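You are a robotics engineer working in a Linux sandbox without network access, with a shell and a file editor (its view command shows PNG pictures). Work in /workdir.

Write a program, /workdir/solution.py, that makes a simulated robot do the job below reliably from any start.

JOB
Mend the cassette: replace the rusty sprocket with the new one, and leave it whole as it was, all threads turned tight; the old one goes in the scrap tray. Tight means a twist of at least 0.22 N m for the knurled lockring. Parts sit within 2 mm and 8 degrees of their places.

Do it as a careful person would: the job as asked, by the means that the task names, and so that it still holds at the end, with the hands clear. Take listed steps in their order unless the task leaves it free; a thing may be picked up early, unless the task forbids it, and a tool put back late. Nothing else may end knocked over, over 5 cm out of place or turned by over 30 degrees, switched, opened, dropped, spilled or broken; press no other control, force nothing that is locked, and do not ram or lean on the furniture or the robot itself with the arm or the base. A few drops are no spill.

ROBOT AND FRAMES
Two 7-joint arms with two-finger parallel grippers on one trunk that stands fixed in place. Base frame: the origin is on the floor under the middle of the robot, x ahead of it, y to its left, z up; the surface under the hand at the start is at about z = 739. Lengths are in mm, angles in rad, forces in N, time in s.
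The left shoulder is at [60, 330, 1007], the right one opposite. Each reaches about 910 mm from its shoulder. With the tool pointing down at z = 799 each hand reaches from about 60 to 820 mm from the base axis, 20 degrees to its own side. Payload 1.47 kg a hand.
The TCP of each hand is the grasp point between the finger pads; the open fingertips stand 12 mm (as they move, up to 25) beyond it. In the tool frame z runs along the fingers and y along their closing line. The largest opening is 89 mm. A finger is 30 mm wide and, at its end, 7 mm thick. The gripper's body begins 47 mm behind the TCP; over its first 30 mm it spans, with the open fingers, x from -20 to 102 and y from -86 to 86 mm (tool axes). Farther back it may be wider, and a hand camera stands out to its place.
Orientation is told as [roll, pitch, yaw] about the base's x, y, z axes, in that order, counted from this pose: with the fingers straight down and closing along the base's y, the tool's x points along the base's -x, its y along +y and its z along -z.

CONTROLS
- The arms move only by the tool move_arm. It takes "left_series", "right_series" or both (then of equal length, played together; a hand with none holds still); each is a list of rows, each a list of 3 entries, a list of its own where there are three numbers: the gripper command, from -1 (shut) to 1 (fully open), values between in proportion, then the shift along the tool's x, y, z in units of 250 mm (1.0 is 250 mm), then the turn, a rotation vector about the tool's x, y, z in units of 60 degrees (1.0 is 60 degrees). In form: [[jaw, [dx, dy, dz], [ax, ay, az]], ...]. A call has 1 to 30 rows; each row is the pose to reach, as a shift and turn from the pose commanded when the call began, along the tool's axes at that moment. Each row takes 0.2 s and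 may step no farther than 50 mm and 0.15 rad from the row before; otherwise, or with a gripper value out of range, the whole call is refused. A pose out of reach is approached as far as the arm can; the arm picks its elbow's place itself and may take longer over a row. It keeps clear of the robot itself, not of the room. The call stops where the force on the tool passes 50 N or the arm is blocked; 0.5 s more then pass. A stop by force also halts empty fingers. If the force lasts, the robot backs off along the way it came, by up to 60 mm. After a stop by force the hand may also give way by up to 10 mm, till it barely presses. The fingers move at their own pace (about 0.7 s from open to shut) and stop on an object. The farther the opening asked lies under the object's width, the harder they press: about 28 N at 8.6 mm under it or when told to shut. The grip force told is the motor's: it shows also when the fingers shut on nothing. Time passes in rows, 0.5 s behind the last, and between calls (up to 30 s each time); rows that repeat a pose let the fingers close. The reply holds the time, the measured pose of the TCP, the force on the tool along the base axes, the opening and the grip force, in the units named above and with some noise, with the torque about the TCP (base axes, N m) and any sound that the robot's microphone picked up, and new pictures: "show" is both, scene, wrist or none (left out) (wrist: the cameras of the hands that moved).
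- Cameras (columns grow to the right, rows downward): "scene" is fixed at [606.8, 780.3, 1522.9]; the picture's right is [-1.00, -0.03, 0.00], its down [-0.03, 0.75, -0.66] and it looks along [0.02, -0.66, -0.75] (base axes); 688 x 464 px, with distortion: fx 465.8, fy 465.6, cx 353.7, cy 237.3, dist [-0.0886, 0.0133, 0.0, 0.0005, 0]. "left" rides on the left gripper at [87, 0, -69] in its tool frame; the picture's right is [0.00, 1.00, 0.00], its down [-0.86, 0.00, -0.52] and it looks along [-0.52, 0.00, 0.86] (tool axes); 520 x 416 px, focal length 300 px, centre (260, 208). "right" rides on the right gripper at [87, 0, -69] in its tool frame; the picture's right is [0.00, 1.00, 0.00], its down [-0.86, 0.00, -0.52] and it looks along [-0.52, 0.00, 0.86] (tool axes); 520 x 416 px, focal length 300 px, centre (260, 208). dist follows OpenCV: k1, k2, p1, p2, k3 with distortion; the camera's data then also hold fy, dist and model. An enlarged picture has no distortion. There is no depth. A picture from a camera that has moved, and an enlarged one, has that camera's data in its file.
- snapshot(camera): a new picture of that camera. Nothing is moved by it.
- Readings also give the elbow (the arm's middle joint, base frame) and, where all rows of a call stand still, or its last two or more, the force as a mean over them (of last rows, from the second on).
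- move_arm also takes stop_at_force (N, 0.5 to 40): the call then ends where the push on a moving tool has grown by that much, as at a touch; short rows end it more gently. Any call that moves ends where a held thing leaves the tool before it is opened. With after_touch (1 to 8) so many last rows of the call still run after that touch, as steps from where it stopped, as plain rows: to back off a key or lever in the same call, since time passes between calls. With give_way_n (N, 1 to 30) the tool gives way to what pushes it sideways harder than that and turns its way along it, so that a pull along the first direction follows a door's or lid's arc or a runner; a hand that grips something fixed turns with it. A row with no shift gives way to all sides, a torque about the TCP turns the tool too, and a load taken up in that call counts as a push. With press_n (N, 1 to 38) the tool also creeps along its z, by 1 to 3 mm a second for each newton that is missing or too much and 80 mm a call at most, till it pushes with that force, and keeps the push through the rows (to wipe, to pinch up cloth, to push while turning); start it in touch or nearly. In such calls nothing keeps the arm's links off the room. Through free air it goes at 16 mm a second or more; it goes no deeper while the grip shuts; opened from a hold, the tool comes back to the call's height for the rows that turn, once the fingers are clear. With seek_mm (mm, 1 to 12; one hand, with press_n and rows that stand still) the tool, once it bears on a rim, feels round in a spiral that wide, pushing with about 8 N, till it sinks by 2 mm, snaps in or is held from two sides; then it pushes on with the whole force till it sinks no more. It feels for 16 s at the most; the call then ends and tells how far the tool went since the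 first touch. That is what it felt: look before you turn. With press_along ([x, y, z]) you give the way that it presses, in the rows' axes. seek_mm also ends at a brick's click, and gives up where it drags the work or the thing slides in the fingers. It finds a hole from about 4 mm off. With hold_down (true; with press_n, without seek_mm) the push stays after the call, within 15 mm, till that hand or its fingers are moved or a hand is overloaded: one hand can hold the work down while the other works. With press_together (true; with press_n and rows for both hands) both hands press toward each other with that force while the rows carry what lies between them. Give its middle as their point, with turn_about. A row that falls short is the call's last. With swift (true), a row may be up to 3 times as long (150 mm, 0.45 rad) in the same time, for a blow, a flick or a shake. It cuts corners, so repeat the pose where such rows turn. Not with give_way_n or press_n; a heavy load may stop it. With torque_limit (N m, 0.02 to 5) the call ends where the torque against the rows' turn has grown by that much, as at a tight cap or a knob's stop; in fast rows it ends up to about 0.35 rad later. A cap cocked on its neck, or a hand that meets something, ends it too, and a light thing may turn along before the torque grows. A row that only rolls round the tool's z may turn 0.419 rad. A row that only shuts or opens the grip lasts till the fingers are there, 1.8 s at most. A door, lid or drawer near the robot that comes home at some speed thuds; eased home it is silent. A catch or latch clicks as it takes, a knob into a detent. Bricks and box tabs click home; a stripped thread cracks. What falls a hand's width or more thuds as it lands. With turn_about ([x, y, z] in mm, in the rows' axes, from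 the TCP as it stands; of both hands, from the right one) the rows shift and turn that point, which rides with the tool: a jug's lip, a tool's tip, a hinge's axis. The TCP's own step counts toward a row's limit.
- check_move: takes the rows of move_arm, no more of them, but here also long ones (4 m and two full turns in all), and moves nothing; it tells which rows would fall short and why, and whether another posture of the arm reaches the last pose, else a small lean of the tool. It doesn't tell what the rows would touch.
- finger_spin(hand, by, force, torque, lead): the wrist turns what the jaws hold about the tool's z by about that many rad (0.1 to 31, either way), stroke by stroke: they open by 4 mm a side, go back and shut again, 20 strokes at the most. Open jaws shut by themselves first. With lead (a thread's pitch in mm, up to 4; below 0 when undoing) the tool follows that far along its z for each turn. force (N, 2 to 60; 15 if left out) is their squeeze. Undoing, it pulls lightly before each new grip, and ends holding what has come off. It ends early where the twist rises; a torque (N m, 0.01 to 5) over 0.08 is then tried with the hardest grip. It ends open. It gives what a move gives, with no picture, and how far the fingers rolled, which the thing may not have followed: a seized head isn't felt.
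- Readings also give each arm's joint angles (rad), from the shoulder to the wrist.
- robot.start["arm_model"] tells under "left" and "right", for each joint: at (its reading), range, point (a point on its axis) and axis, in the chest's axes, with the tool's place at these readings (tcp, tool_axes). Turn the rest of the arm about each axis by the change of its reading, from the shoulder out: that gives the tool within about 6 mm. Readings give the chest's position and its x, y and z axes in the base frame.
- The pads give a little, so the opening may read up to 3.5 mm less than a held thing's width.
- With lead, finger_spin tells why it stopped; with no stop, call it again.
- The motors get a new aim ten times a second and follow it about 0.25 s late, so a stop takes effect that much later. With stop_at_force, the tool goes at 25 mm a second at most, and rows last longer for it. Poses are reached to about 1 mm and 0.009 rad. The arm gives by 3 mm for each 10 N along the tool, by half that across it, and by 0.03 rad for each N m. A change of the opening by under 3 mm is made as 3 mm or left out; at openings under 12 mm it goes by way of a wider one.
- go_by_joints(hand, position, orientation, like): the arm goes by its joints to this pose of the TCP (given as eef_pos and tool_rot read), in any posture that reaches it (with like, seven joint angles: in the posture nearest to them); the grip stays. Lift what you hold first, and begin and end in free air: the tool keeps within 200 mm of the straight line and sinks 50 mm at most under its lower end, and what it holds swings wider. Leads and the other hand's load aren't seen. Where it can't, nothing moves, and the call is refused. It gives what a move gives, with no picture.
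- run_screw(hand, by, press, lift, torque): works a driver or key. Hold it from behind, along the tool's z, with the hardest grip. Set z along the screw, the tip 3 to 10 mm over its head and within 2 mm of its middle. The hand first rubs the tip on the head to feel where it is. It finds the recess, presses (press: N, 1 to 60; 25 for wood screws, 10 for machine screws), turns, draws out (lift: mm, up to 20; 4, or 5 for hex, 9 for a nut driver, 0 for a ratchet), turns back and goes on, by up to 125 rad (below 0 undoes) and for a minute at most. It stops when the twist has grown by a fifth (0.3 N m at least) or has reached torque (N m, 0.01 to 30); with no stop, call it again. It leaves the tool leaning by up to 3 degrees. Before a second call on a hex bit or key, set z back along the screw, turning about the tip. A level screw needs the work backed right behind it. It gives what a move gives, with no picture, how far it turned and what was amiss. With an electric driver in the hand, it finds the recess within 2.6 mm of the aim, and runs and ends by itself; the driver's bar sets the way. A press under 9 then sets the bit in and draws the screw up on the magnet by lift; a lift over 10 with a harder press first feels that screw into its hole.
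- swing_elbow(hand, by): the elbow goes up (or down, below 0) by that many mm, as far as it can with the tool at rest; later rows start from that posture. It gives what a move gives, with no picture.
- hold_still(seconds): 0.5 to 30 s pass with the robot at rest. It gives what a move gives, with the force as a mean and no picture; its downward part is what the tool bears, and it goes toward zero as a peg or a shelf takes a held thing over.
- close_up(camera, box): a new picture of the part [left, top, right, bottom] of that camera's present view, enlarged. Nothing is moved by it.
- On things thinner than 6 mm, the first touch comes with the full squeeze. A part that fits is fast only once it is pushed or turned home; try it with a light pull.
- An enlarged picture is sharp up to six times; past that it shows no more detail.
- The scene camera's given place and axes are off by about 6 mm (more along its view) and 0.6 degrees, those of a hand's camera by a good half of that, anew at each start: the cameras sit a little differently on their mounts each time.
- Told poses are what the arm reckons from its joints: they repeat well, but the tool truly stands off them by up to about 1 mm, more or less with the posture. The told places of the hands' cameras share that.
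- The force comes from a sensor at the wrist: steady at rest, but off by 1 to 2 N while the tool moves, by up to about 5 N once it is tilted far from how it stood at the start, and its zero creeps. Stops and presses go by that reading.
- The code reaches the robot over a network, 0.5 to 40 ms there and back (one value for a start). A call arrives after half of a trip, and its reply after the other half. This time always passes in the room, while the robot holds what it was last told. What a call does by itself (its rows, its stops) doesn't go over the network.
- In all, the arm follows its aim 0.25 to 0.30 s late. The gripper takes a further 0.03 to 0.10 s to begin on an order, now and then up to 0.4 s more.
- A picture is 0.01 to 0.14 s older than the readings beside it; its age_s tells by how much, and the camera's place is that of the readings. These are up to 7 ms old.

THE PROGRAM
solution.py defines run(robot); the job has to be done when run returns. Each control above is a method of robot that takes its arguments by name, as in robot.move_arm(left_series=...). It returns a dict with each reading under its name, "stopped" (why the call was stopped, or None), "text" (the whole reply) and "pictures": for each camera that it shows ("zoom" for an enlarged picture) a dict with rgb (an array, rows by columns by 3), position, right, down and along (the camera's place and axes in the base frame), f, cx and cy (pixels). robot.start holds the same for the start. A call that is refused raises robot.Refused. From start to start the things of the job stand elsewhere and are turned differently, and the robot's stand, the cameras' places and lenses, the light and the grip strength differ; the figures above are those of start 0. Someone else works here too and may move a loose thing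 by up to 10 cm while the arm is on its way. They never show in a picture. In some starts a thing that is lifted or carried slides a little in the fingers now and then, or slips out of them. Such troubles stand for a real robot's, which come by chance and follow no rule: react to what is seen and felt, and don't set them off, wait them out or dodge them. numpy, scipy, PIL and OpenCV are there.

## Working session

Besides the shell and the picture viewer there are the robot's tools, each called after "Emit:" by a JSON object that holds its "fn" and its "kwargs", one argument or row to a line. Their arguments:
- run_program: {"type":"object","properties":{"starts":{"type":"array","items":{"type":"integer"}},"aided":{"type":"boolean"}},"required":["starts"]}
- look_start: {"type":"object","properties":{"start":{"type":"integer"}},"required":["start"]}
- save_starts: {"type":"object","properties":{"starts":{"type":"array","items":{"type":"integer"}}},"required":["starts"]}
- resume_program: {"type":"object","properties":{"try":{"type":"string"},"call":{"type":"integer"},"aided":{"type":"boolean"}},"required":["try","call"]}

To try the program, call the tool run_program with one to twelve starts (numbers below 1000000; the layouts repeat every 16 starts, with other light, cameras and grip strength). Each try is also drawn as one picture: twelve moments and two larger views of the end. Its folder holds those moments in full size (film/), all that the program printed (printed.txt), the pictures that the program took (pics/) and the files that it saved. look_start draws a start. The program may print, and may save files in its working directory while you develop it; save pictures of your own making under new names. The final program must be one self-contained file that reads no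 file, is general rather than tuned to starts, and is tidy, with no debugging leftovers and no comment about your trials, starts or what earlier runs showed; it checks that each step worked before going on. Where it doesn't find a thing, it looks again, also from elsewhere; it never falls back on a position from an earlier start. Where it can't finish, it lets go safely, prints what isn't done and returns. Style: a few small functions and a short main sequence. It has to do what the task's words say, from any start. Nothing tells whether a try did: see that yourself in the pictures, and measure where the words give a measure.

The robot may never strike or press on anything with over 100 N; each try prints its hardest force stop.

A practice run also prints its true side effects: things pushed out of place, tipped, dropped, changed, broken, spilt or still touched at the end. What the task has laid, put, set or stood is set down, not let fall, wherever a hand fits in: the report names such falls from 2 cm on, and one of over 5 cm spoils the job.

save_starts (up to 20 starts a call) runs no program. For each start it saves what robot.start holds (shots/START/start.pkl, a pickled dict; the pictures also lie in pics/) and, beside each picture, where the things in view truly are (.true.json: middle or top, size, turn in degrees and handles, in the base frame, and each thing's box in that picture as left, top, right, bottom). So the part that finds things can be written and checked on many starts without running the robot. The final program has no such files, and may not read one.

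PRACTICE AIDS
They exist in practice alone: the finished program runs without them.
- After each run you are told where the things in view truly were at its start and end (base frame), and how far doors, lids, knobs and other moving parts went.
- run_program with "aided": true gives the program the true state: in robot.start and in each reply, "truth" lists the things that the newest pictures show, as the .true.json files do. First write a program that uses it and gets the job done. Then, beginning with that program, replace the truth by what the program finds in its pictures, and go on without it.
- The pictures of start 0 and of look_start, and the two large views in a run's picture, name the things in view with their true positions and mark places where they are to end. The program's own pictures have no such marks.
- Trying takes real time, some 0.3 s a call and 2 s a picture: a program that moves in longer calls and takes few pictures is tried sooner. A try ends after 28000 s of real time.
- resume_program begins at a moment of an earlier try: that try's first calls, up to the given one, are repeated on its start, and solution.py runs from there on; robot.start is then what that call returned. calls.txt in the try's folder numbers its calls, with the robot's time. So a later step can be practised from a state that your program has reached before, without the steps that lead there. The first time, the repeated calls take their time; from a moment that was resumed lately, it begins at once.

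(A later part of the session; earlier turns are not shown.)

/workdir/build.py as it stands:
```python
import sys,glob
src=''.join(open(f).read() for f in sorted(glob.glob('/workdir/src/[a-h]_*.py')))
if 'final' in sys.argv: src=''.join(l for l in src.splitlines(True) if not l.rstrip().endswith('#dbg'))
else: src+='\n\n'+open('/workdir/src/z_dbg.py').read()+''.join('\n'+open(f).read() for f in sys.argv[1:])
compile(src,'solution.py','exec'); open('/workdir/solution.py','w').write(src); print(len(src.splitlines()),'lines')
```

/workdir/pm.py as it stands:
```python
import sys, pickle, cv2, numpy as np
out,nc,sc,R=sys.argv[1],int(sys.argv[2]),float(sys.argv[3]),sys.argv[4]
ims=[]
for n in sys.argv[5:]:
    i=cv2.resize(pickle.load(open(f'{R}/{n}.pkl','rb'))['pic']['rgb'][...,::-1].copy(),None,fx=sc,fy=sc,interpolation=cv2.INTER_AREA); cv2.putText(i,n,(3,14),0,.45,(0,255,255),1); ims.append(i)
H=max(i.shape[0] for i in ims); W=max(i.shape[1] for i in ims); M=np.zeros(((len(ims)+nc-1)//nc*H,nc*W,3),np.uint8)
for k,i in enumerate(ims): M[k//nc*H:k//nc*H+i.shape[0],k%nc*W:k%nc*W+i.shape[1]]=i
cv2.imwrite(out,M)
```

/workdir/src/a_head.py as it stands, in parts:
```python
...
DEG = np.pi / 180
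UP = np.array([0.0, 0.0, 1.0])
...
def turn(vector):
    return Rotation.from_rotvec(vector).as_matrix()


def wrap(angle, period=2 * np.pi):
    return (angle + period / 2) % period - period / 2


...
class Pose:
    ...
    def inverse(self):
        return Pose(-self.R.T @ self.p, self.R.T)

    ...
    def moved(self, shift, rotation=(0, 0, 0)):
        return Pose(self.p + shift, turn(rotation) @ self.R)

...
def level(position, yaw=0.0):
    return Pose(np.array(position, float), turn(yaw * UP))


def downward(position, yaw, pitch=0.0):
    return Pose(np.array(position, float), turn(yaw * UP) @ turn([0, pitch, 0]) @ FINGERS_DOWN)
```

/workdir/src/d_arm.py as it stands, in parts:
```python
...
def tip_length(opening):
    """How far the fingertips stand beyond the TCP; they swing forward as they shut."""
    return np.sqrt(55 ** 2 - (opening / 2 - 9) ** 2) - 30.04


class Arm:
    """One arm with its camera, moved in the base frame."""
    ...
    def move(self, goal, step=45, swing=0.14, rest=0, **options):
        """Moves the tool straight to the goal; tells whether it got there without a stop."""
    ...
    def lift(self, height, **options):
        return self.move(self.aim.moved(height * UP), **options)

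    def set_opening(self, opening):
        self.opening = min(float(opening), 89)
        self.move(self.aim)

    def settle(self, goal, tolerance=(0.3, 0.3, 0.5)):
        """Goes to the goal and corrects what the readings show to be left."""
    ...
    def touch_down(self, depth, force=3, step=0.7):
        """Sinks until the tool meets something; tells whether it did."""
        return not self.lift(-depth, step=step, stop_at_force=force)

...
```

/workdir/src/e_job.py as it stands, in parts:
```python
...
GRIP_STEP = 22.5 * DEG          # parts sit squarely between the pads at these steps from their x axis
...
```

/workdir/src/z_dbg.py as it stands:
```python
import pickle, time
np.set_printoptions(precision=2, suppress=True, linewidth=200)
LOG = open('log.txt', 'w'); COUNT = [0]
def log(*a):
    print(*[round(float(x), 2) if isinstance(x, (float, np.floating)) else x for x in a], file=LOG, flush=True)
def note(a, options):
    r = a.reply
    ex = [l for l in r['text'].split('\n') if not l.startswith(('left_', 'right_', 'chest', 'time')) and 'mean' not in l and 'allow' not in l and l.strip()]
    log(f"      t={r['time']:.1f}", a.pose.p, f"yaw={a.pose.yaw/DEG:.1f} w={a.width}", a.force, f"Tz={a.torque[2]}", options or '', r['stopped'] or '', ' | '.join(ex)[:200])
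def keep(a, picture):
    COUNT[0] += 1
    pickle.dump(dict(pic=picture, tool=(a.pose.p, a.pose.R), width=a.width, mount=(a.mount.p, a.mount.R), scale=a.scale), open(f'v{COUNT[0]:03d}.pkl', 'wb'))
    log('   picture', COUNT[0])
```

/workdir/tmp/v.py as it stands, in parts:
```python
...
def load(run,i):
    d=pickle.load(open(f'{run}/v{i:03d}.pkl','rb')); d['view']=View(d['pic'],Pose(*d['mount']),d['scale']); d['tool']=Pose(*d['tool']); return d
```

```bash
cd /workdir; grep -v '^      t=\|picture\|settle' runs/017_start0/log.txt | cut -c1-160; echo; grep -v '^      t=\|picture\|settle' runs/017_start5/log.txt | cut -c1-160
```

```text
find_stand 0.67 [0.36 0.41 0.53] [741.49 101.02 724.87] -100.85
spot 0.0 0.0 75.0
felt 739.26 [-0.3  0.   2.8]
stand 0.46 0.5 [736.49 102.47 729.55] -100.93
stand 0.49 0.54 [736.34 107.24 729.65] -100.82
stand 0.46 0.53 [732.14 104.5  729.82] -100.78
stand 0.49 0.54 [737.31 106.05 729.99] -100.84
calibrated [-2.62 -1.2   0.01  2.55  1.43  0.99 -0.22 -0.02 -0.01] 0.33 96.1
felt 827.8 [-0.1  0.3  2.3]
calibrated [-0.01  0.    0.    2.54  1.35  1.41 -0.22 -0.02 -0.01] 0.33 95.93
rectangle 0.99 [657.45 -82.89 766.12]
spot 0.0 0.0 75.0
stand 0.52 0.52 [734.88 105.09 739.26] -100.81
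grasped lockring 40.34 [-0.12  0.   28.87]
unscrewed 5
held lockring 0.57 0.42 [ 2.54  0.1  27.81] [ 2.45 -0.37 -1.28] [-0.06 -0.72 -0.02]
released lockring [561.45  80.12 741.82] 2.56
stand 0.56 0.57 [734.72 104.86 739.26] -100.83
grasped 12 tooth sprocket 50.87 [ 0.04  0.   21.18]
held 12 tooth sprocket 0.73 0.72 [ 0.38  0.15 20.42] [ 0.34  0.15 -0.75] [-0.1  -0.63  0.46]
released 12 tooth sprocket [561.45  79.77 749.38] 10.12
spot -20.0 -90.0 65.54
stand 0.61 0.61 [734.67 104.91 739.26] -100.87
felt 823.2 [0.1 0.4 2. ]
floor 0.05
grasped upper spacer 40.34 [-0.08  0.   24.4 ]
held upper spacer 0.86 0.68 [ 0.91  0.06 23.3 ] [ 1.    0.06 -1.1 ] [ 0.06 -0.75  0.01]
released upper spacer [541.61  -9.56 740.31] 1.05
stand 0.59 0.58 [734.61 104.81 739.26] -100.83
grasped 13 tooth sprocket 55.04 [ 0.38  0.   20.53]
held 13 tooth sprocket 0.67 0.68 [ 0.42 -0.25 19.25] [ 0.04 -0.25 -1.27] [-0.22 -0.59 -0.15]
released 13 tooth sprocket [542.14  -9.68 743.35] 4.09
spot -90.0 -20.0 65.15
stand 0.62 0.61 [734.7  104.67 739.26] -100.86
felt 818.5 [0.4 0.4 2.3]
floor 0.0
grasped lower spacer 40.34 [-0.46  0.   24.  ]
held lower spacer 0.9 0.73 [ 0.61 -0.08 23.24] [ 1.07 -0.08 -0.76] [-0.08 -0.65  0.07]
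released lower spacer [471.71  59.71 740.27] 1.01
stand 0.6 0.58 [734.63 104.59 739.25] -100.85
grasped rusty sprocket 58.69 [-0.17  0.   19.59]
lean 3.0
released rusty sprocket [657.64 -82.26 745.93] 6.68
scan 0.51 [760.62 448.57 739.25]
sight new sprocket 0.23 0.2 [755.79 448.2  745.16] [-4.83 -0.37  5.91] 0.25
scan 0.59 [763.92 454.34 739.25]
sight new sprocket 0.25 0.22 [756.29 448.56 746.27] [-7.63 -5.78  7.02] -0.07
scan 0.56 [757.9  446.15 755.85]
sight new sprocket 0.66 0.64 [759.58 444.4  755.79] [ 1.68 -1.75 -0.06] 0.55
   mark [0.01 1.62] 12
sight new sprocket 0.7 0.69 [759.42 443.98 755.75] [-0.16 -0.42 -0.04] -50.86
   mark [0.01 1.8 ] 0
grasped new sprocket 58.69 [-0.24  0.   19.45]
stand 0.29 0.27 [733.57 100.74 739.25] -101.4
held new sprocket 0.17 0.1 [-10.3    0.3   19.12] [-10.06   0.3   -0.33] [-0.48  0.09  1.96]
gap new sprocket 0 0 13.9 [ 0.01  0.22 13.9 ] -0.25
gap new sprocket 0 0.7 13.51 [-0.59  0.3  13.51] 0.16
gap new sprocket 0 1.2 12.92 [-0.66  0.31 12.92] 0.16
gap new sprocket 0 1.8 11.52 [-0.81  0.14 11.52] 0.16
stand 0.34 0.55 [734.74 100.27 739.25] -103.07
held new sprocket 0.49 0.72 [-14.45   0.09  17.53] [-4.15 -0.21 -1.6 ] [ 2.02  2.84 -1.76]
gap new sprocket 1 0 2.08 [ 0.36 -0.11  2.08] -0.17
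gap new sprocket 1 0.7 2.03 [ 0.36 -0.01  2.03] 0.12
gap new sprocket 1 1.2 1.87 [0.52 0.04 1.87] 0.12
gap new sprocket 1 1.8 2.01 [0.25 0.2  2.01] 0.35
stand 0.49 0.58 [734.3   99.67 739.24] -104.22
held new sprocket 0.41 0.39 [-13.07  -0.06  17.45] [ 1.38 -0.15 -0.07] [ 0.1  -1.38  0.55]
gap new sprocket 2 0 8.33 [-0.03  0.03  8.33] -0.18
gap new sprocket 2 0.7 4.76 [0.63 0.11 4.76] -0.28
gap new sprocket 2 1.2 1.9 [0.98 0.44 1.9 ] -0.23
gap new sprocket 2 1.8 1.79 [0.79 0.81 1.79] -0.12
stand 0.57 0.57 [734.39 100.11 739.24] -104.44
held new sprocket 0.47 0.71 [-12.01   0.09  16.31] [ 1.06  0.14 -1.14] [-0.02 -2.76 -0.26]
gap new sprocket 3 0 2.67 [ 0.24 -0.39  2.67] -0.18
gap new sprocket 3 0.7 2.65 [ 0.48 -0.29  2.65] 0.05
gap new sprocket 3 1.2 2.68 [0.58 0.25 2.68] -0.01
gap new sprocket 3 1.8 2.47 [0.54 0.18 2.47] 0.4

find_stand 0.66 [0.34 0.4  0.52] [682.12  85.65 739.41] -82.18
spot 0.0 0.0 75.0
felt 742.56 [-0.4  0.2  2.7]
stand 0.51 0.56 [681.54  84.8  740.99] -82.18
stand 0.53 0.54 [681.64  86.95 740.86] -82.16
stand 0.53 0.57 [679.78  86.   741.38] -82.14
stand 0.5 0.54 [682.19  86.32 740.98] -82.22
calibrated [-1.21 -0.45  0.04  1.18  0.04  0.12 -0.04  0.    0.  ] 0.3 99.32
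felt 835.25 [ 0.1 -0.1  2. ]
calibrated [ 0.   -0.    0.    1.18  0.53 -2.55 -0.04  0.    0.  ] 0.3 100.42
rectangle 0.99 [749.02 -66.32 770.68]
spot 0.0 0.0 75.0
stand 0.52 0.53 [680.87  85.71 742.56] -82.2
grasped lockring 39.14 [-0.22  0.   28.26]
unscrewed 4
held lockring 0.56 0.38 [ 0.34 -0.11 27.17] [ 0.44  0.3  -1.54] [ 0.32 -0.77 -0.01]
released lockring [507.27  63.72 743.64] 1.07
stand 0.57 0.56 [680.87  85.89 742.57] -82.18
grasped 12 tooth sprocket 50.49 [-0.64  0.   20.6 ]
held 12 tooth sprocket 0.78 0.76 [-0.56  0.31 20.04] [ 0.08  0.31 -0.56] [ 0.07 -0.8  -0.01]
released 12 tooth sprocket [507.48  63.52 753.25] 10.68
spot 6.0 -92.0 65.18
stand 0.6 0.61 [681.    85.78 742.56] -82.2
felt 830.29 [ 0.  -0.2  2.3]
floor -0.09
grasped upper spacer 40.13 [-0.39  0.   24.31]
held upper spacer 0.86 0.71 [ 0.34 -0.09 23.18] [ 0.73 -0.09 -1.13] [ 0.03 -0.86  0.08]
released upper spacer [513.14 -28.22 744.13] 1.56
stand 0.59 0.6 [680.93  85.91 742.56] -82.22
grasped 13 tooth sprocket 54.67 [-0.08  0.   19.98]
held 13 tooth sprocket 0.68 0.71 [ 0.16  0.07 18.97] [ 0.24  0.07 -1.01] [-0.44 -0.7   0.21]
released 13 tooth sprocket [513.58 -28.33 747.04] 4.48
spot -92.0 -14.0 65.18
stand 0.61 0.61 [680.64  85.9  742.56] -82.22
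felt 825.55 [ 0.  -0.1  2.3]
floor 0.04
grasped lower spacer 40.13 [ 0.44  0.   24.35]
held lower spacer 0.88 0.69 [ 1.35  0.1  23.25] [ 0.91  0.1  -1.1 ] [ 0.17  0.54 -0.03]
released lower spacer [415.45  49.81 743.84] 1.28
stand 0.6 0.6 [680.78  85.86 742.57] -82.21
grasped rusty sprocket 58.55 [-0.31  0.   18.84]
lean 21.0
released rusty sprocket [748.87 -66.86 756.68] 14.11
scan 0.69 [593.18 416.29 759.94]
sight new sprocket 0.67 0.61 [593.73 414.37 760.6 ] [ 0.55 -1.92  0.66] -6.51
   mark [0.01 1.28] 13
grasped new sprocket 58.55 [ 0.1  0.  19.3]
stand 0.51 0.5 [680.98  85.99 742.56] -82.23
held new sprocket 0.66 0.7 [ 0.34  0.06 18.48] [ 0.24  0.06 -0.82] [-0.08 -0.59 -0.05]
gap new sprocket 0 0 6.37 [-0.04 -0.44  6.37] 0.15
gap new sprocket 0 0.7 0.87 [ 0.13 -0.36  0.87] 0.04
gap new sprocket 0 1.2 0.47 [-0.11  0.13  0.47] 0.04
released new sprocket [680.87  86.12 824.22] 81.66
sight lower spacer 0.99 0.97 [415.53  49.82 743.58] [ 0.08  0.01 -0.26] -82.07
felt 742.69 [-0.3  0.4  3.2]
floor -0.88
grasped lower spacer 40.13 [-0.27  0.   24.21]
stand 0.56 0.56 [680.88  85.76 742.55] -82.18
held lower spacer 0.79 0.66 [-0.03  0.34 22.98] [ 0.23  0.34 -1.23] [ 0.07  0.49 -0.02]
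gap lower spacer 0 0 11.42 [ 0.06  0.44 11.42] 0.18
gap lower spacer 0 0.7 1.02 [ 0.16 -0.62  1.02] 0.18
gap lower spacer 0 1.2 1.02 [-0.14 -0.86  1.02] 0.3
gap lower spacer 0 1.8 0.83 [ 0.01 -0.72  0.83] -0.1
stand 0.56 0.56 [680.91  85.66 742.55] -82.24
held lower spacer 0.76 0.67 [ 0.24  0.09 22.61] [ 0.27 -0.26 -0.37] [ 0.15 -0.69 -0.02]
gap lower spacer 1 0 11.49 [ 0.48 -0.18 11.49] 0.21
gap lower spacer 1 0.7 1.29 [ 0.2  -0.76  1.29] 0.26
gap lower spacer 1 1.2 1.39 [ 0.35 -0.85  1.39] 0.49
gap lower spacer 1 1.8 1.4 [ 0.05 -1.18  1.4 ] 0.26
stand 0.55 0.55 [680.81  85.7  742.55] -82.14
held lower spacer 0.82 0.72 [ 0.16 -0.02 22.55] [-0.08 -0.11 -0.07] [-0.05 -1.    0.04]
gap lower spacer 2 0 11.66 [ 0.64  0.47 11.66] 0.24
gap lower spacer 2 0.7 1.67 [ 0.52 -0.98  1.67] 0.06
gap lower spacer 2 1.2 1.56 [ 0.74 -0.74  1.56] -0.22
gap lower spacer 2 1.8 1.76 [ 0.56 -0.93  1.76] -0.05
stand 0.56 0.55 [680.71  85.91 742.56] -82.23
held lower spacer 0.72 0.67 [ 0.15  0.23 22.51] [-0.01  0.25 -0.04] [ 0.18 -1.93  0.  ]
gap lower spacer 3 0 11.63 [ 0.16 -0.15 11.63] 0.03
gap lower spacer 3 0.7 11.44 [ 0.19  0.73 11.44] 0.15
gap lower spacer 3 1.2 10.44 [ 0.24  0.64 10.44] 0.14
gap lower spacer 3 1.8 6.83 [-0.25 -0.81  6.83] -0.2
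```

```bash
cd /workdir && grep -B12 -A12 'grasped new' runs/017_start0/log.txt | cut -c1-260; echo; grep -A45 'grasped lockring' runs/017_start0/log.txt | cut -c1-130 | tail -5;  grep -B14 -A12 'unscrewed' runs/017_start0/log.txt | cut -c1-130
```

```text
   picture 29
sight new sprocket 0.7 0.69 [759.42 443.98 755.75] [-0.16 -0.42 -0.04] -50.86
   mark [0.01 1.8 ] 0
      t=368.8 [757.8 443.7 781.6] yaw=106.4 w=62.7 [-0.4  0.4 -0.1] Tz=0.0   
      t=369.8 [758.9 443.7 781.8] yaw=106.4 w=62.7 [-0.4  0.3 -0.1] Tz=0.0   
      t=370.7 [759.  444.1 782.3] yaw=106.9 w=62.7 [-0.4  0.5 -0.2] Tz=0.0   
   settle 0.8 [ 0.42 -0.12 -0.22] [ 0.16 -0.13 -0.28]
      t=372.1 [759.4 444.5 774.7] yaw=106.9 w=62.7 [-0.2  0.5 -0.2] Tz=0.0 {'stop_at_force': 3}  
      t=373.2 [757.3 444.2 774.8] yaw=106.4 w=62.7 [-0.2  0.3 -0.2] Tz=0.0   
      t=374.2 [759.  443.5 775. ] yaw=106.4 w=62.7 [-0.1  0.3 -0.2] Tz=0.0   
   settle 0.6 [0.42 0.48 0.23] [-0.38 -0.11  0.24]
      t=375.7 [759.1 443.6 775.2] yaw=106.4 w=56.3 [-0.2  0.5  0. ] Tz=0.01   
grasped new sprocket 58.69 [-0.24  0.   19.45]
      t=377.1 [759.2 443.8 782.2] yaw=106.4 w=56.3 [-0.6  0.6 -2.6] Tz=-0.01   
      t=378.4 [758.6 443.1 885.3] yaw=106.5 w=56.3 [-0.5  0.7 -1.4] Tz=0.02   
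      t=381.1 [727.1 104.9 891.9] yaw=56.3 w=56.3 [-0.3  0.3 -0.3] Tz=0.0   
   picture 30
stand 0.29 0.27 [733.57 100.74 739.25] -101.4
   picture 31
held new sprocket 0.17 0.1 [-10.3    0.3   19.12] [-10.06   0.3   -0.33] [-0.48  0.09  1.96]
      t=382.9 [725.1  91.4 851.2] yaw=57.6 w=56.3 [-0.4  1.1  4.1] Tz=0.01   
      t=383.8 [726.   91.  850.4] yaw=57.6 w=56.3 [-3.   0.   3.8] Tz=0.0   
      t=384.8 [728.5  91.8 850.1] yaw=58.1 w=56.3 [-1.6 -0.4  2.5] Tz=0.0   
      t=385.7 [728.5  92.  850.1] yaw=57.6 w=56.3 [-0.3 -0.1  0.6] Tz=0.0   
      t=386.7 [728.4  92.1 851. ] yaw=57.6 w=56.3 [-0.4  0.2 -0.3] Tz=0.0   

      t=143.3 [734.6 104.6 855.7] yaw=169.5 w=45.6 [ 0.4 -0.1 -0.2] Tz=0.0   
      t=147.9 [735.3 104.6 853.5] yaw=11.4 w=45.6 [ 0.   0.  -0.1] Tz=0.0   
      t=149.1 [735.5 105.5 854.6] yaw=11.5 w=45.6 [ 0.2  0.2 -0.1] Tz=-0.01   
      t=150.0 [734.5 105.6 855.4] yaw=12.0 w=45.6 [ 0.3  0.1 -0.3] Tz=0.01   
      t=151.0 [734.5 105.6 855.6] yaw=12.0 w=45.6 [ 0.3  0.1 -0.1] Tz=0.01   
      t=157.3 [735.5 104.8 854.5] yaw=12.0 w=38.4 [0.1 0.3 0. ] Tz=0.0   
      t=161.8 [733.8 105.  854.9] yaw=169.8 w=38.4 [-3.   1.5  0.9] Tz=-0.03   
      t=163.1 [733.9 105.  854.9] yaw=169.7 w=38.4 [-4.6  1.5 -0.1] Tz=0.02 {'stop_at_force': 4} stopped in row 4 (left hand): the
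      t=163.9 [733.9 105.  854.9] yaw=169.7 w=38.4 [-5.   1.6  0.2] Tz=0.02   
      t=165.3 [733.9 104.9 855.2] yaw=169.7 w=45.6 [0.2 0.3 0. ] Tz=0.0   
      t=169.8 [735.2 104.7 853.8] yaw=11.8 w=45.6 [0.5 0.1 0. ] Tz=0.01   
      t=171.0 [736.2 104.7 855.5] yaw=12.0 w=45.6 [ 0.2  0.3 -0.1] Tz=0.01   
      t=172.0 [735.5 105.4 855.8] yaw=12.0 w=45.6 [ 0.3  0.3 -0.1] Tz=0.0   
      t=172.9 [734.8 105.1 854.8] yaw=12.0 w=45.6 [ 0.4  0.  -0.1] Tz=0.0   
      t=173.9 [735.  104.8 856.1] yaw=12.0 w=45.6 [0.2 0.  0. ] Tz=0.01   
   settle 0.5 [-0.12  0.29 -0.6 ] [-0.39 -0.08 -0.03]
      t=175.4 [735.1 104.5 856.2] yaw=11.9 w=37.6 [ 0.6 -0.6  0. ] Tz=-0.01   
      t=179.9 [734.6 104.8 856.6] yaw=169.5 w=37.6 [0.2 0.2 0. ] Tz=0.0   
      t=181.5 [734.6 104.8 862.1] yaw=169.4 w=37.6 [ 0.2  0.2 -0.1] Tz=0.0 {'stop_at_force': 4}  
unscrewed 5
      t=182.5 [734.2 104.8 865.1] yaw=169.4 w=37.6 [ 0.4  0.3 -0.4] Tz=0.0 {'stop_at_force': 10}  
      t=183.4 [734.4 104.7 885.6] yaw=169.4 w=37.6 [ 0.1  0.  -0.2] Tz=0.0   
      t=186.4 [562.6  79.3 884.4] yaw=79.1 w=37.6 [ 0.   0.4 -0.4] Tz=0.0   
      t=187.9 [563.1  79.5 812.4] yaw=79.2 w=37.6 [ 0.3  0.2 -0.3] Tz=0.0   
   picture 11
held lockring 0.57 0.42 [ 2.54  0.1  27.81] [ 2.45 -0.37 -1.28] [-0.06 -0.72 -0.02]
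      t=189.4 [564.1  83.3 770.1] yaw=79.1 w=37.6 [ 0.3  0.1 -0.3] Tz=0.0   
      t=190.3 [562.1  82.1 771.2] yaw=79.2 w=37.6 [ 0.2  0.2 -0.4] Tz=0.0   
      t=191.3 [562.   83.  770.9] yaw=79.1 w=37.6 [ 0.3  0.3 -0.3] Tz=0.0   
   settle 0.8 [ 0.05 -0.05  0.13] [-0.08 -0.22  0.04]
      t=193.1 [562.2  82.9 769.6] yaw=79.2 w=37.6 [0.2 0.2 0.2] Tz=0.01 {'stop_at_force': 3} stopped in row 6 (left hand): the for
released lockring [561.45  80.12 741.82] 2.56
```

```bash
cd /workdir && grep -n -E ' 37[0-9]\.[0-9]' runs/017_start0/calls.txt | cut -c1-150; ls runs/017_start0/film; python3 pm.py tmp/a.png 3 1 runs/017_start0 v029 v030 v031
```

```text
236:236 370.7 s move_arm
237:237 372.1 s move_arm
238:238 373.2 s move_arm
239:239 374.2 s move_arm
240:240 375.7 s move_arm
241:241 377.1 s move_arm
242:242 378.4 s move_arm
00_0s.png
01_29s.png
02_57s.png
03_88s.png
04_115s.png
05_148s.png
06_186s.png
07_232s.png
08_289s.png
09_377s.png
10_465s.png
11_571s.png
```

View /workdir/tmp/a.png

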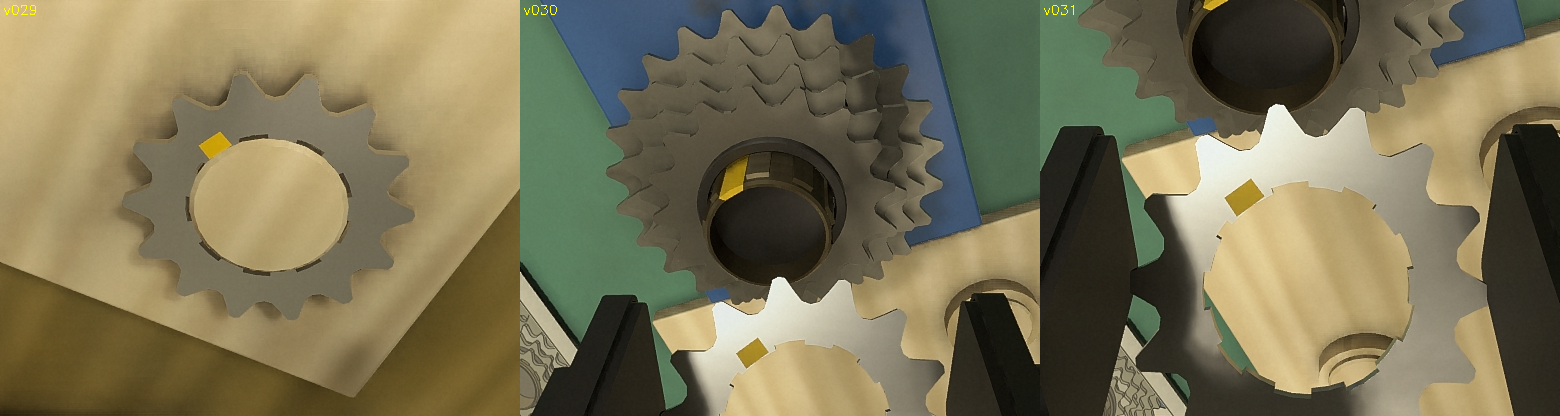

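```bash
cd /workdir && cat > tmp/t3.py <<'EOF'
import json,glob,numpy as np
for s in range(16):
    T={}
    for f in glob.glob(f'shots/{s}/pics/*.true.json'):
        for t in json.load(open(f))['things']: T[t['name']]=t
    print(s,[(T[n]['size'],T[n].get('foot_top_z')) if n in T else None for n in ('cassette stand','riveted sprocket cluster','sprocket board','new sprocket')])
EOF
python3 tmp/t3.py | sed 's/\.0//g'
cat > tmp/x1.py <<'EOF'
def tr(robot,*names):
    r=robot.snapshot(camera='scene'); t=r['truth']
    t=t if isinstance(t,list) else [x for v in t.values() for x in (v['things'] if isinstance(v,dict) else v)]
    return [(x['name'][-6:],x['centre'],x['yaw'],x['tilt']) for x in t if any(n in x['name'] for n in names)]
def run(robot):
    arm=Arm(robot,'left'); arm.opening=0
    for i in range(8):
        arm.lift(1.2,rest=2); print(arm.pose.p,arm.force,arm.torque,tr(robot,'board','new'))
    robot.close_up(camera='scene',box=[220,330,330,430])
EOF
python3 build.py tmp/x1.py
```

```text
0 [None, ([94, 94, 14], [798, 812]), None, ([56, 56, 2], [755, 756])]
1 [([137, 118, 95], [730, 825]), ([97, 97, 15], [791, 805]), ([253, 166, 20], [730, 750]), ([58, 58, 2], [747, 749])]
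2 [([132, 113, 91], [737, 828]), ([93, 93, 14], [795, 810]), None, ([56, 56, 2], [753, 755])]
3 [None, ([98, 98, 15], [796, 810]), None, ([59, 59, 2], [753, 754])]
4 [([133, 114, 91], [732, 823]), ([94, 94, 14], [791, 805]), ([286, 192, 19], [732, 751]), ([56, 56, 2], [748, 750])]
5 [([138, 119, 95], [743, 838]), ([98, 98, 15], [804, 819]), ([278, 180, 21], [743, 764]), ([59, 59, 2], [760, 762])]
6 [([131, 113, 90], [737, 828]), ([93, 93, 14], [795, 809]), ([250, 190, 20], [737, 758]), ([56, 56, 2], [755, 756])]
7 [None, ([99, 99, 15], [807, 822]), None, ([59, 59, 2], [762, 764])]
8 [([135, 115, 93], [731, 824]), ([95, 95, 14], [791, 805]), ([258, 174, 21], [731, 752]), ([57, 57, 2], [749, 751])]
9 [([138, 118, 95], [735, 830]), ([98, 98, 15], [796, 811]), ([273, 185, 19], [735, 754]), ([59, 59, 2], [751, 753])]
10 [([138, 118, 95], [744, 838]), ([97, 97, 15], [805, 819]), ([266, 178, 21], [744, 764]), ([58, 58, 2], [761, 763])]
11 [([131, 113, 90], [731, 822]), ([93, 93, 14], [789, 803]), None, ([56, 56, 2], [749, 750])]
12 [([130, 111, 89], [732, 821]), ([92, 92, 14], [789, 803]), ([279, 186, 20], [732, 752]), ([55, 55, 2], [749, 751])]
13 [([135, 116, 93], [749, 842]), ([95, 95, 14], [809, 823]), None, ([57, 57, 2], [768, 769])]
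14 [([131, 112, 90], [743, 833]), ([92, 92, 14], [801, 815]), ([267, 176, 19], [743, 762]), ([55, 55, 2], [759, 761])]
15 [([133, 114, 92], [748, 840]), ([94, 94, 14], [807, 822]), ([261, 189, 20], [748, 768]), ([57, 57, 2], [765, 767])]
813 lines
```

Emit:
{"fn": "resume_program", "kwargs": {
  "try": "runs/017_start0",
  "call": 240,
  "aided": true
}}

```text
start 0: the program ran to its end; ended at 386 s after 18 calls; force stops 0; side effects: wc sprocket is still touched; picture: runs/018_start0/film.png
truly, at the start (base frame, mm): riveted sprocket cluster middle [734.0, 104.0, 805.0], turned -101.0 degrees; sixteen tooth sprocket middle [734.0, 104.0, 813.0], turned -101.0 degrees; new sprocket middle [759.0, 444.0, 756.0], turned -51.0 degrees; thirteen tooth sprocket middle [734.0, 104.0, 822.0], turned -101.0 degrees; twelve tooth sprocket middle [734.0, 104.0, 827.0], turned -101.0 degrees; knurled lockring middle [734.0, 104.0, 831.0], turned -54.0 degrees; rusty sprocket middle [734.0, 104.0, 817.0], turned -101.0 degrees; scrap top [658.0, -85.0, 743.0], turned -103.0 degrees; scrap tray middle [658.0, -85.0, 754.0], turned -103.0 degrees
truly, at the end (base frame, mm): riveted sprocket cluster middle [734.0, 104.0, 805.0], turned -101.0 degrees; sixteen tooth sprocket middle [734.0, 104.0, 813.0], turned -101.0 degrees; spacer ring middle [734.0, 104.0, 815.0], turned -101.0 degrees; new sprocket middle [759.0, 443.0, 764.0], turned -51.0 degrees; thirteen tooth sprocket middle [541.0, -10.0, 743.0], turned -101.0 degrees; twelve tooth sprocket middle [561.0, 79.0, 749.0], turned -101.0 degrees; knurled lockring middle [562.0, 82.0, 744.0], turned 79.0 degrees; rusty sprocket middle [657.0, -83.0, 744.0], turned -35.0 degrees; scrap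 top [658.0, -85.0, 743.0], turned -103.0 degrees; sprocket board middle [787.0, 343.0, 753.0], turned -101.0 degrees; red towel middle [849.0, 642.0, 755.0], its own corners [[874.0, 578.0, 740.0], [942.0, 641.0, 740.0], [765.0, 687.0, 740.0], [754.0, 526.0, 740.0]], 35% lying open; cassette stand middle [734.0, 104.0, 785.0], turned -101.0 degrees; cassette leaflet middle [959.0, 60.0, 871.0], turned -105.0 degrees
[759.  443.9 775.4] [-0.1  0.3 -2.1] [-0.06 -0.01  0.01] [('rocket', [759.0, 444.0, 756.0], -51.0, 0), (' board', [787.0, 343.0, 748.0], -101.0, 0)]
[759.1 443.6 776.9] [ 0.   0.2 -1.9] [-0.07 -0.01  0.01] [('rocket', [759.0, 444.0, 757.0], -51.0, 0), (' board', [787.0, 343.0, 749.0], -101.0, 0)]
[759.  443.8 777.9] [-0.2  0.1 -2.1] [-0.06 -0.03  0.01] [('rocket', [759.0, 444.0, 758.0], -51.0, 0), (' board', [787.0, 343.0, 750.0], -101.0, 1)]
[759.2 443.7 779.5] [-0.2 -0.1 -2.1] [-0.04 -0.04  0.  ] [('rocket', [759.0, 443.0, 760.0], -51.0, 0), (' board', [787.0, 343.0, 750.0], -101.0, 1)]
[759.2 443.7 779.9] [ 0.   0.2 -2.1] [-0.06 -0.02  0.  ] [('rocket', [759.0, 443.0, 760.0], -51.0, 0), (' board', [787.0, 343.0, 751.0], -101.0, 1)]
[759.1 443.6 781.5] [-0.2  0.1 -2.1] [-0.06 -0.03  0.  ] [('rocket', [759.0, 443.0, 762.0], -51.0, 0), (' board', [787.0, 343.0, 752.0], -101.0, 1)]
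[759.1 443.7 782.8] [-0.2  0.  -2.1] [-0.05 -0.04  0.  ] [('rocket', [759.0, 443.0, 763.0], -51.0, 0), (' board', [787.0, 343.0, 752.0], -101.0, 2)]
[759.1 443.7 784.1] [-0.2  0.1 -2.2] [-0.06 -0.03 -0.01] [('rocket', [759.0, 443.0, 764.0], -51.0, 0), (' board', [787.0, 343.0, 753.0], -101.0, 2)]
```

```bash
cd /workdir && cat > tmp/x0.py <<'EOF'
def tr(robot,*names,cam='scene'):
    r=robot.snapshot(camera=cam); t=r['truth']
    t=t if isinstance(t,list) else [x for v in t.values() for x in (v['things'] if isinstance(v,dict) else v)]
    return [(x['name'][-6:],x['centre'],x['yaw'],x['tilt']) for x in t if any(n in x['name'] for n in names)]
EOF
cat > tmp/x1.py <<'EOF'
def run(robot):
    arm=Arm(robot,'left'); arm.opening=0
    arm.lift(-8,step=2,rest=2); print(arm.pose.p,arm.force,arm.torque,arm.width)
    for i in range(6):
        arm.move(arm.aim.moved(0,4*DEG*UP*(1 if i<4 else -2)),rest=2); print(arm.pose.p,round(arm.pose.yaw/DEG,1),arm.force,arm.torque,tr(robot,'board','new'))
    for i in range(4):
        arm.move(arm.aim.moved(2*UP,4*DEG*UP),rest=2); print(arm.pose.p,round(arm.pose.yaw/DEG,1),arm.force,arm.torque,tr(robot,'board','new'))
    for i in range(4):
        arm.move(arm.aim.moved(1*UP,4*DEG*UP),rest=2); print(arm.pose.p,round(arm.pose.yaw/DEG,1),arm.force,arm.torque,tr(robot,'board','new'))
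EOF
python3 build.py tmp/x0.py tmp/x1.py
```

```text
818 lines
```

Emit:
{"fn": "resume_program", "kwargs": {
  "try": "runs/017_start0",
  "call": 240,
  "aided": true
}}

```text
start 0: the program ran to its end; ended at 396 s after 30 calls; force stops 0; side effects: wc sprocket is still touched; picture: runs/019_start0/film.png
truly, at the start (base frame, mm): riveted sprocket cluster middle [734.0, 104.0, 805.0], turned -101.0 degrees; sixteen tooth sprocket middle [734.0, 104.0, 813.0], turned -101.0 degrees; new sprocket middle [759.0, 444.0, 756.0], turned -51.0 degrees; thirteen tooth sprocket middle [734.0, 104.0, 822.0], turned -101.0 degrees; twelve tooth sprocket middle [734.0, 104.0, 827.0], turned -101.0 degrees; knurled lockring middle [734.0, 104.0, 831.0], turned -54.0 degrees; rusty sprocket middle [734.0, 104.0, 817.0], turned -101.0 degrees; scrap top [658.0, -85.0, 743.0], turned -103.0 degrees; scrap tray middle [658.0, -85.0, 754.0], turned -103.0 degrees
truly, at the end (base frame, mm): riveted sprocket cluster middle [734.0, 104.0, 805.0], turned -101.0 degrees; sixteen tooth sprocket middle [734.0, 104.0, 813.0], turned -101.0 degrees; spacer ring middle [734.0, 104.0, 815.0], turned -101.0 degrees; new sprocket middle [759.0, 443.0, 761.0], turned -19.0 degrees; thirteen tooth sprocket middle [541.0, -10.0, 743.0], turned -101.0 degrees; twelve tooth sprocket middle [561.0, 79.0, 749.0], turned -101.0 degrees; knurled lockring middle [562.0, 82.0, 744.0], turned 79.0 degrees; rusty sprocket middle [657.0, -83.0, 744.0], turned -35.0 degrees; scrap top [658.0, -85.0, 743.0], turned -103.0 degrees; sprocket board middle [808.0, 352.0, 751.0], turned -89.0 degrees; red towel middle [849.0, 642.0, 755.0], its own corners [[874.0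, 578.0, 740.0], [942.0, 641.0, 740.0], [765.0, 687.0, 740.0], [754.0, 526.0, 740.0]], 35% lying open; cassette stand middle [734.0, 104.0, 785.0], turned -101.0 degrees; cassette leaflet middle [962.0, 59.0, 871.0], turned -105.0 degrees
[760.1 444.1 775.3] [-5.5  0.  10.5] [-0.12  0.16 -0.01] 56.3
[760.1 444.  775.2] 110.3 [-3.3  0.3  9.6] [-0.11  0.18 -0.1 ] [('rocket', [760.0, 444.0, 755.0], -47.0, 0), (' board', [788.0, 343.0, 748.0], -101.0, 0)]
[760.2 444.  775.1] 114.4 [-3.7  0.2  9.7] [-0.08  0.15 -0.12] [('rocket', [760.0, 444.0, 755.0], -43.0, 0), (' board', [788.0, 343.0, 748.0], -101.0, 0)]
[760.4 444.  775. ] 118.3 [-4.6  0.1 10.3] [-0.04 -0.01 -0.1 ] [('rocket', [760.0, 444.0, 755.0], -40.0, 0), (' board', [788.0, 343.0, 748.0], -101.0, 0)]
[760.5 444.  774.9] 122.3 [-3.5  0.   9.8] [-0.1   0.13 -0.12] [('rocket', [760.0, 444.0, 755.0], -36.0, 0), (' board', [788.0, 343.0, 748.0], -101.0, 0)]
[760.5 443.6 774.4] 114.8 [-2.2  0.2  9.2] [-0.06  0.15  0.11] [('rocket', [760.0, 444.0, 755.0], -43.0, 0), (' board', [788.0, 343.0, 748.0], -101.0, 0)]
[760.5 443.6 774.2] 106.8 [-3.5 -0.1  9.2] [-0.05  0.    0.1 ] [('rocket', [761.0, 444.0, 755.0], -51.0, 0), (' board', [788.0, 343.0, 748.0], -101.0, 0)]
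[760.5 443.6 774.3] 110.1 [-1.3  0.3  6.3] [-0.06  0.08 -0.07] [('rocket', [760.0, 444.0, 755.0], -47.0, 0), (' board', [788.0, 343.0, 748.0], -101.0, 0)]
[760.5 443.6 774.3] 114.2 [0.4 0.4 3.7] [-0.06  0.04 -0.06] [('rocket', [760.0, 444.0, 755.0], -43.0, 0), (' board', [788.0, 343.0, 748.0], -101.0, 0)]
[760.  443.5 774.3] 118.4 [ 1.1 -0.1  2.3] [ 0.   -0.05 -0.06] [('rocket', [760.0, 443.0, 755.0], -39.0, 0), (' board', [788.0, 343.0, 748.0], -101.0, 0)]
[759.3 443.5 774.6] 122.6 [-0.4  0.1  0. ] [ 0.   -0.03 -0.02] [('rocket', [759.0, 443.0, 756.0], -35.0, 0), (' board', [789.0, 344.0, 748.0], -100.0, 0)]
[759.4 443.3 776.1] 126.7 [-0.6  0.3 -0.2] [-0.07 -0.07 -0.02] [('rocket', [759.0, 443.0, 757.0], -31.0, 0), (' board', [795.0, 346.0, 749.0], -97.0, 0)]
[759.4 443.2 777.6] 130.4 [-0.4  0.5 -2. ] [-0.06 -0.04 -0.03] [('rocket', [759.0, 443.0, 759.0], -27.0, 0), (' board', [800.0, 348.0, 750.0], -93.0, 1)]
[759.6 443.3 778.3] 134.7 [-0.7  0.5 -2.1] [-0.07 -0.06 -0.04] [('rocket', [759.0, 443.0, 759.0], -23.0, 0), (' board', [806.0, 350.0, 750.0], -90.0, 1)]
[759.5 443.5 779.9] 138.4 [-0.8  0.5 -2.2] [-0.03 -0.04 -0.04] [('rocket', [759.0, 443.0, 761.0], -19.0, 0), (' board', [808.0, 352.0, 751.0], -89.0, 1)]
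```

```bash
cd /workdir && cat > tmp/x1.py <<'EOF'
def run(robot):
    arm=Arm(robot,'left'); arm.move(downward((560,450,1000),100*DEG))
    t=robot.snapshot(camera='left')['truth']; t=t if isinstance(t,list) else [x for v in t.values() for x in (v['things'] if isinstance(v,dict) else v)]
    n=[x for x in t if 'new' in x['name']][0]; c=np.array(n['centre']); w=n['size'][0]; yaw=115*DEG+wrap((n['yaw']-115)*DEG,GRIP_STEP)
    g=downward(c+(tip_length(w)-3)*UP,yaw); arm.opening=w+8
    arm.move(g.moved(60*UP)); arm.settle(g); arm.set_opening(0); g=arm.aim
    arm.lift(6,step=2,rest=2); print('plain lift',arm.force,arm.width,tr(robot,'board','new',cam='left'))
    if arm.force[2]>-1: return
    arm.touch_down(10); arm.lift(-2.5,rest=2); print('pressed',arm.force)
    arm.move(arm.aim.moved(0,5*DEG*UP),rest=2); print('twist',arm.force,arm.torque); arm.move(arm.aim.moved(0,-5*DEG*UP),rest=2); print('twist',arm.force,arm.torque)
    g=arm.aim; piv=level((0,19,tip_length(w)-2))
    for a in (3,6,9):
        arm.move(g@piv@Pose(np.zeros(3),turn([a*DEG,0,0]))@piv.inverse(),swing=.03,rest=2); print(a,arm.force,arm.torque,tr(robot,'board','new',cam='left'))
    arm.move(arm.aim@level((0,0,-12)),step=2,rest=2); print('up',arm.force,arm.torque,tr(robot,'board','new',cam='left'))
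EOF
python3 build.py tmp/x0.py tmp/x1.py
```

```text
823 lines
```

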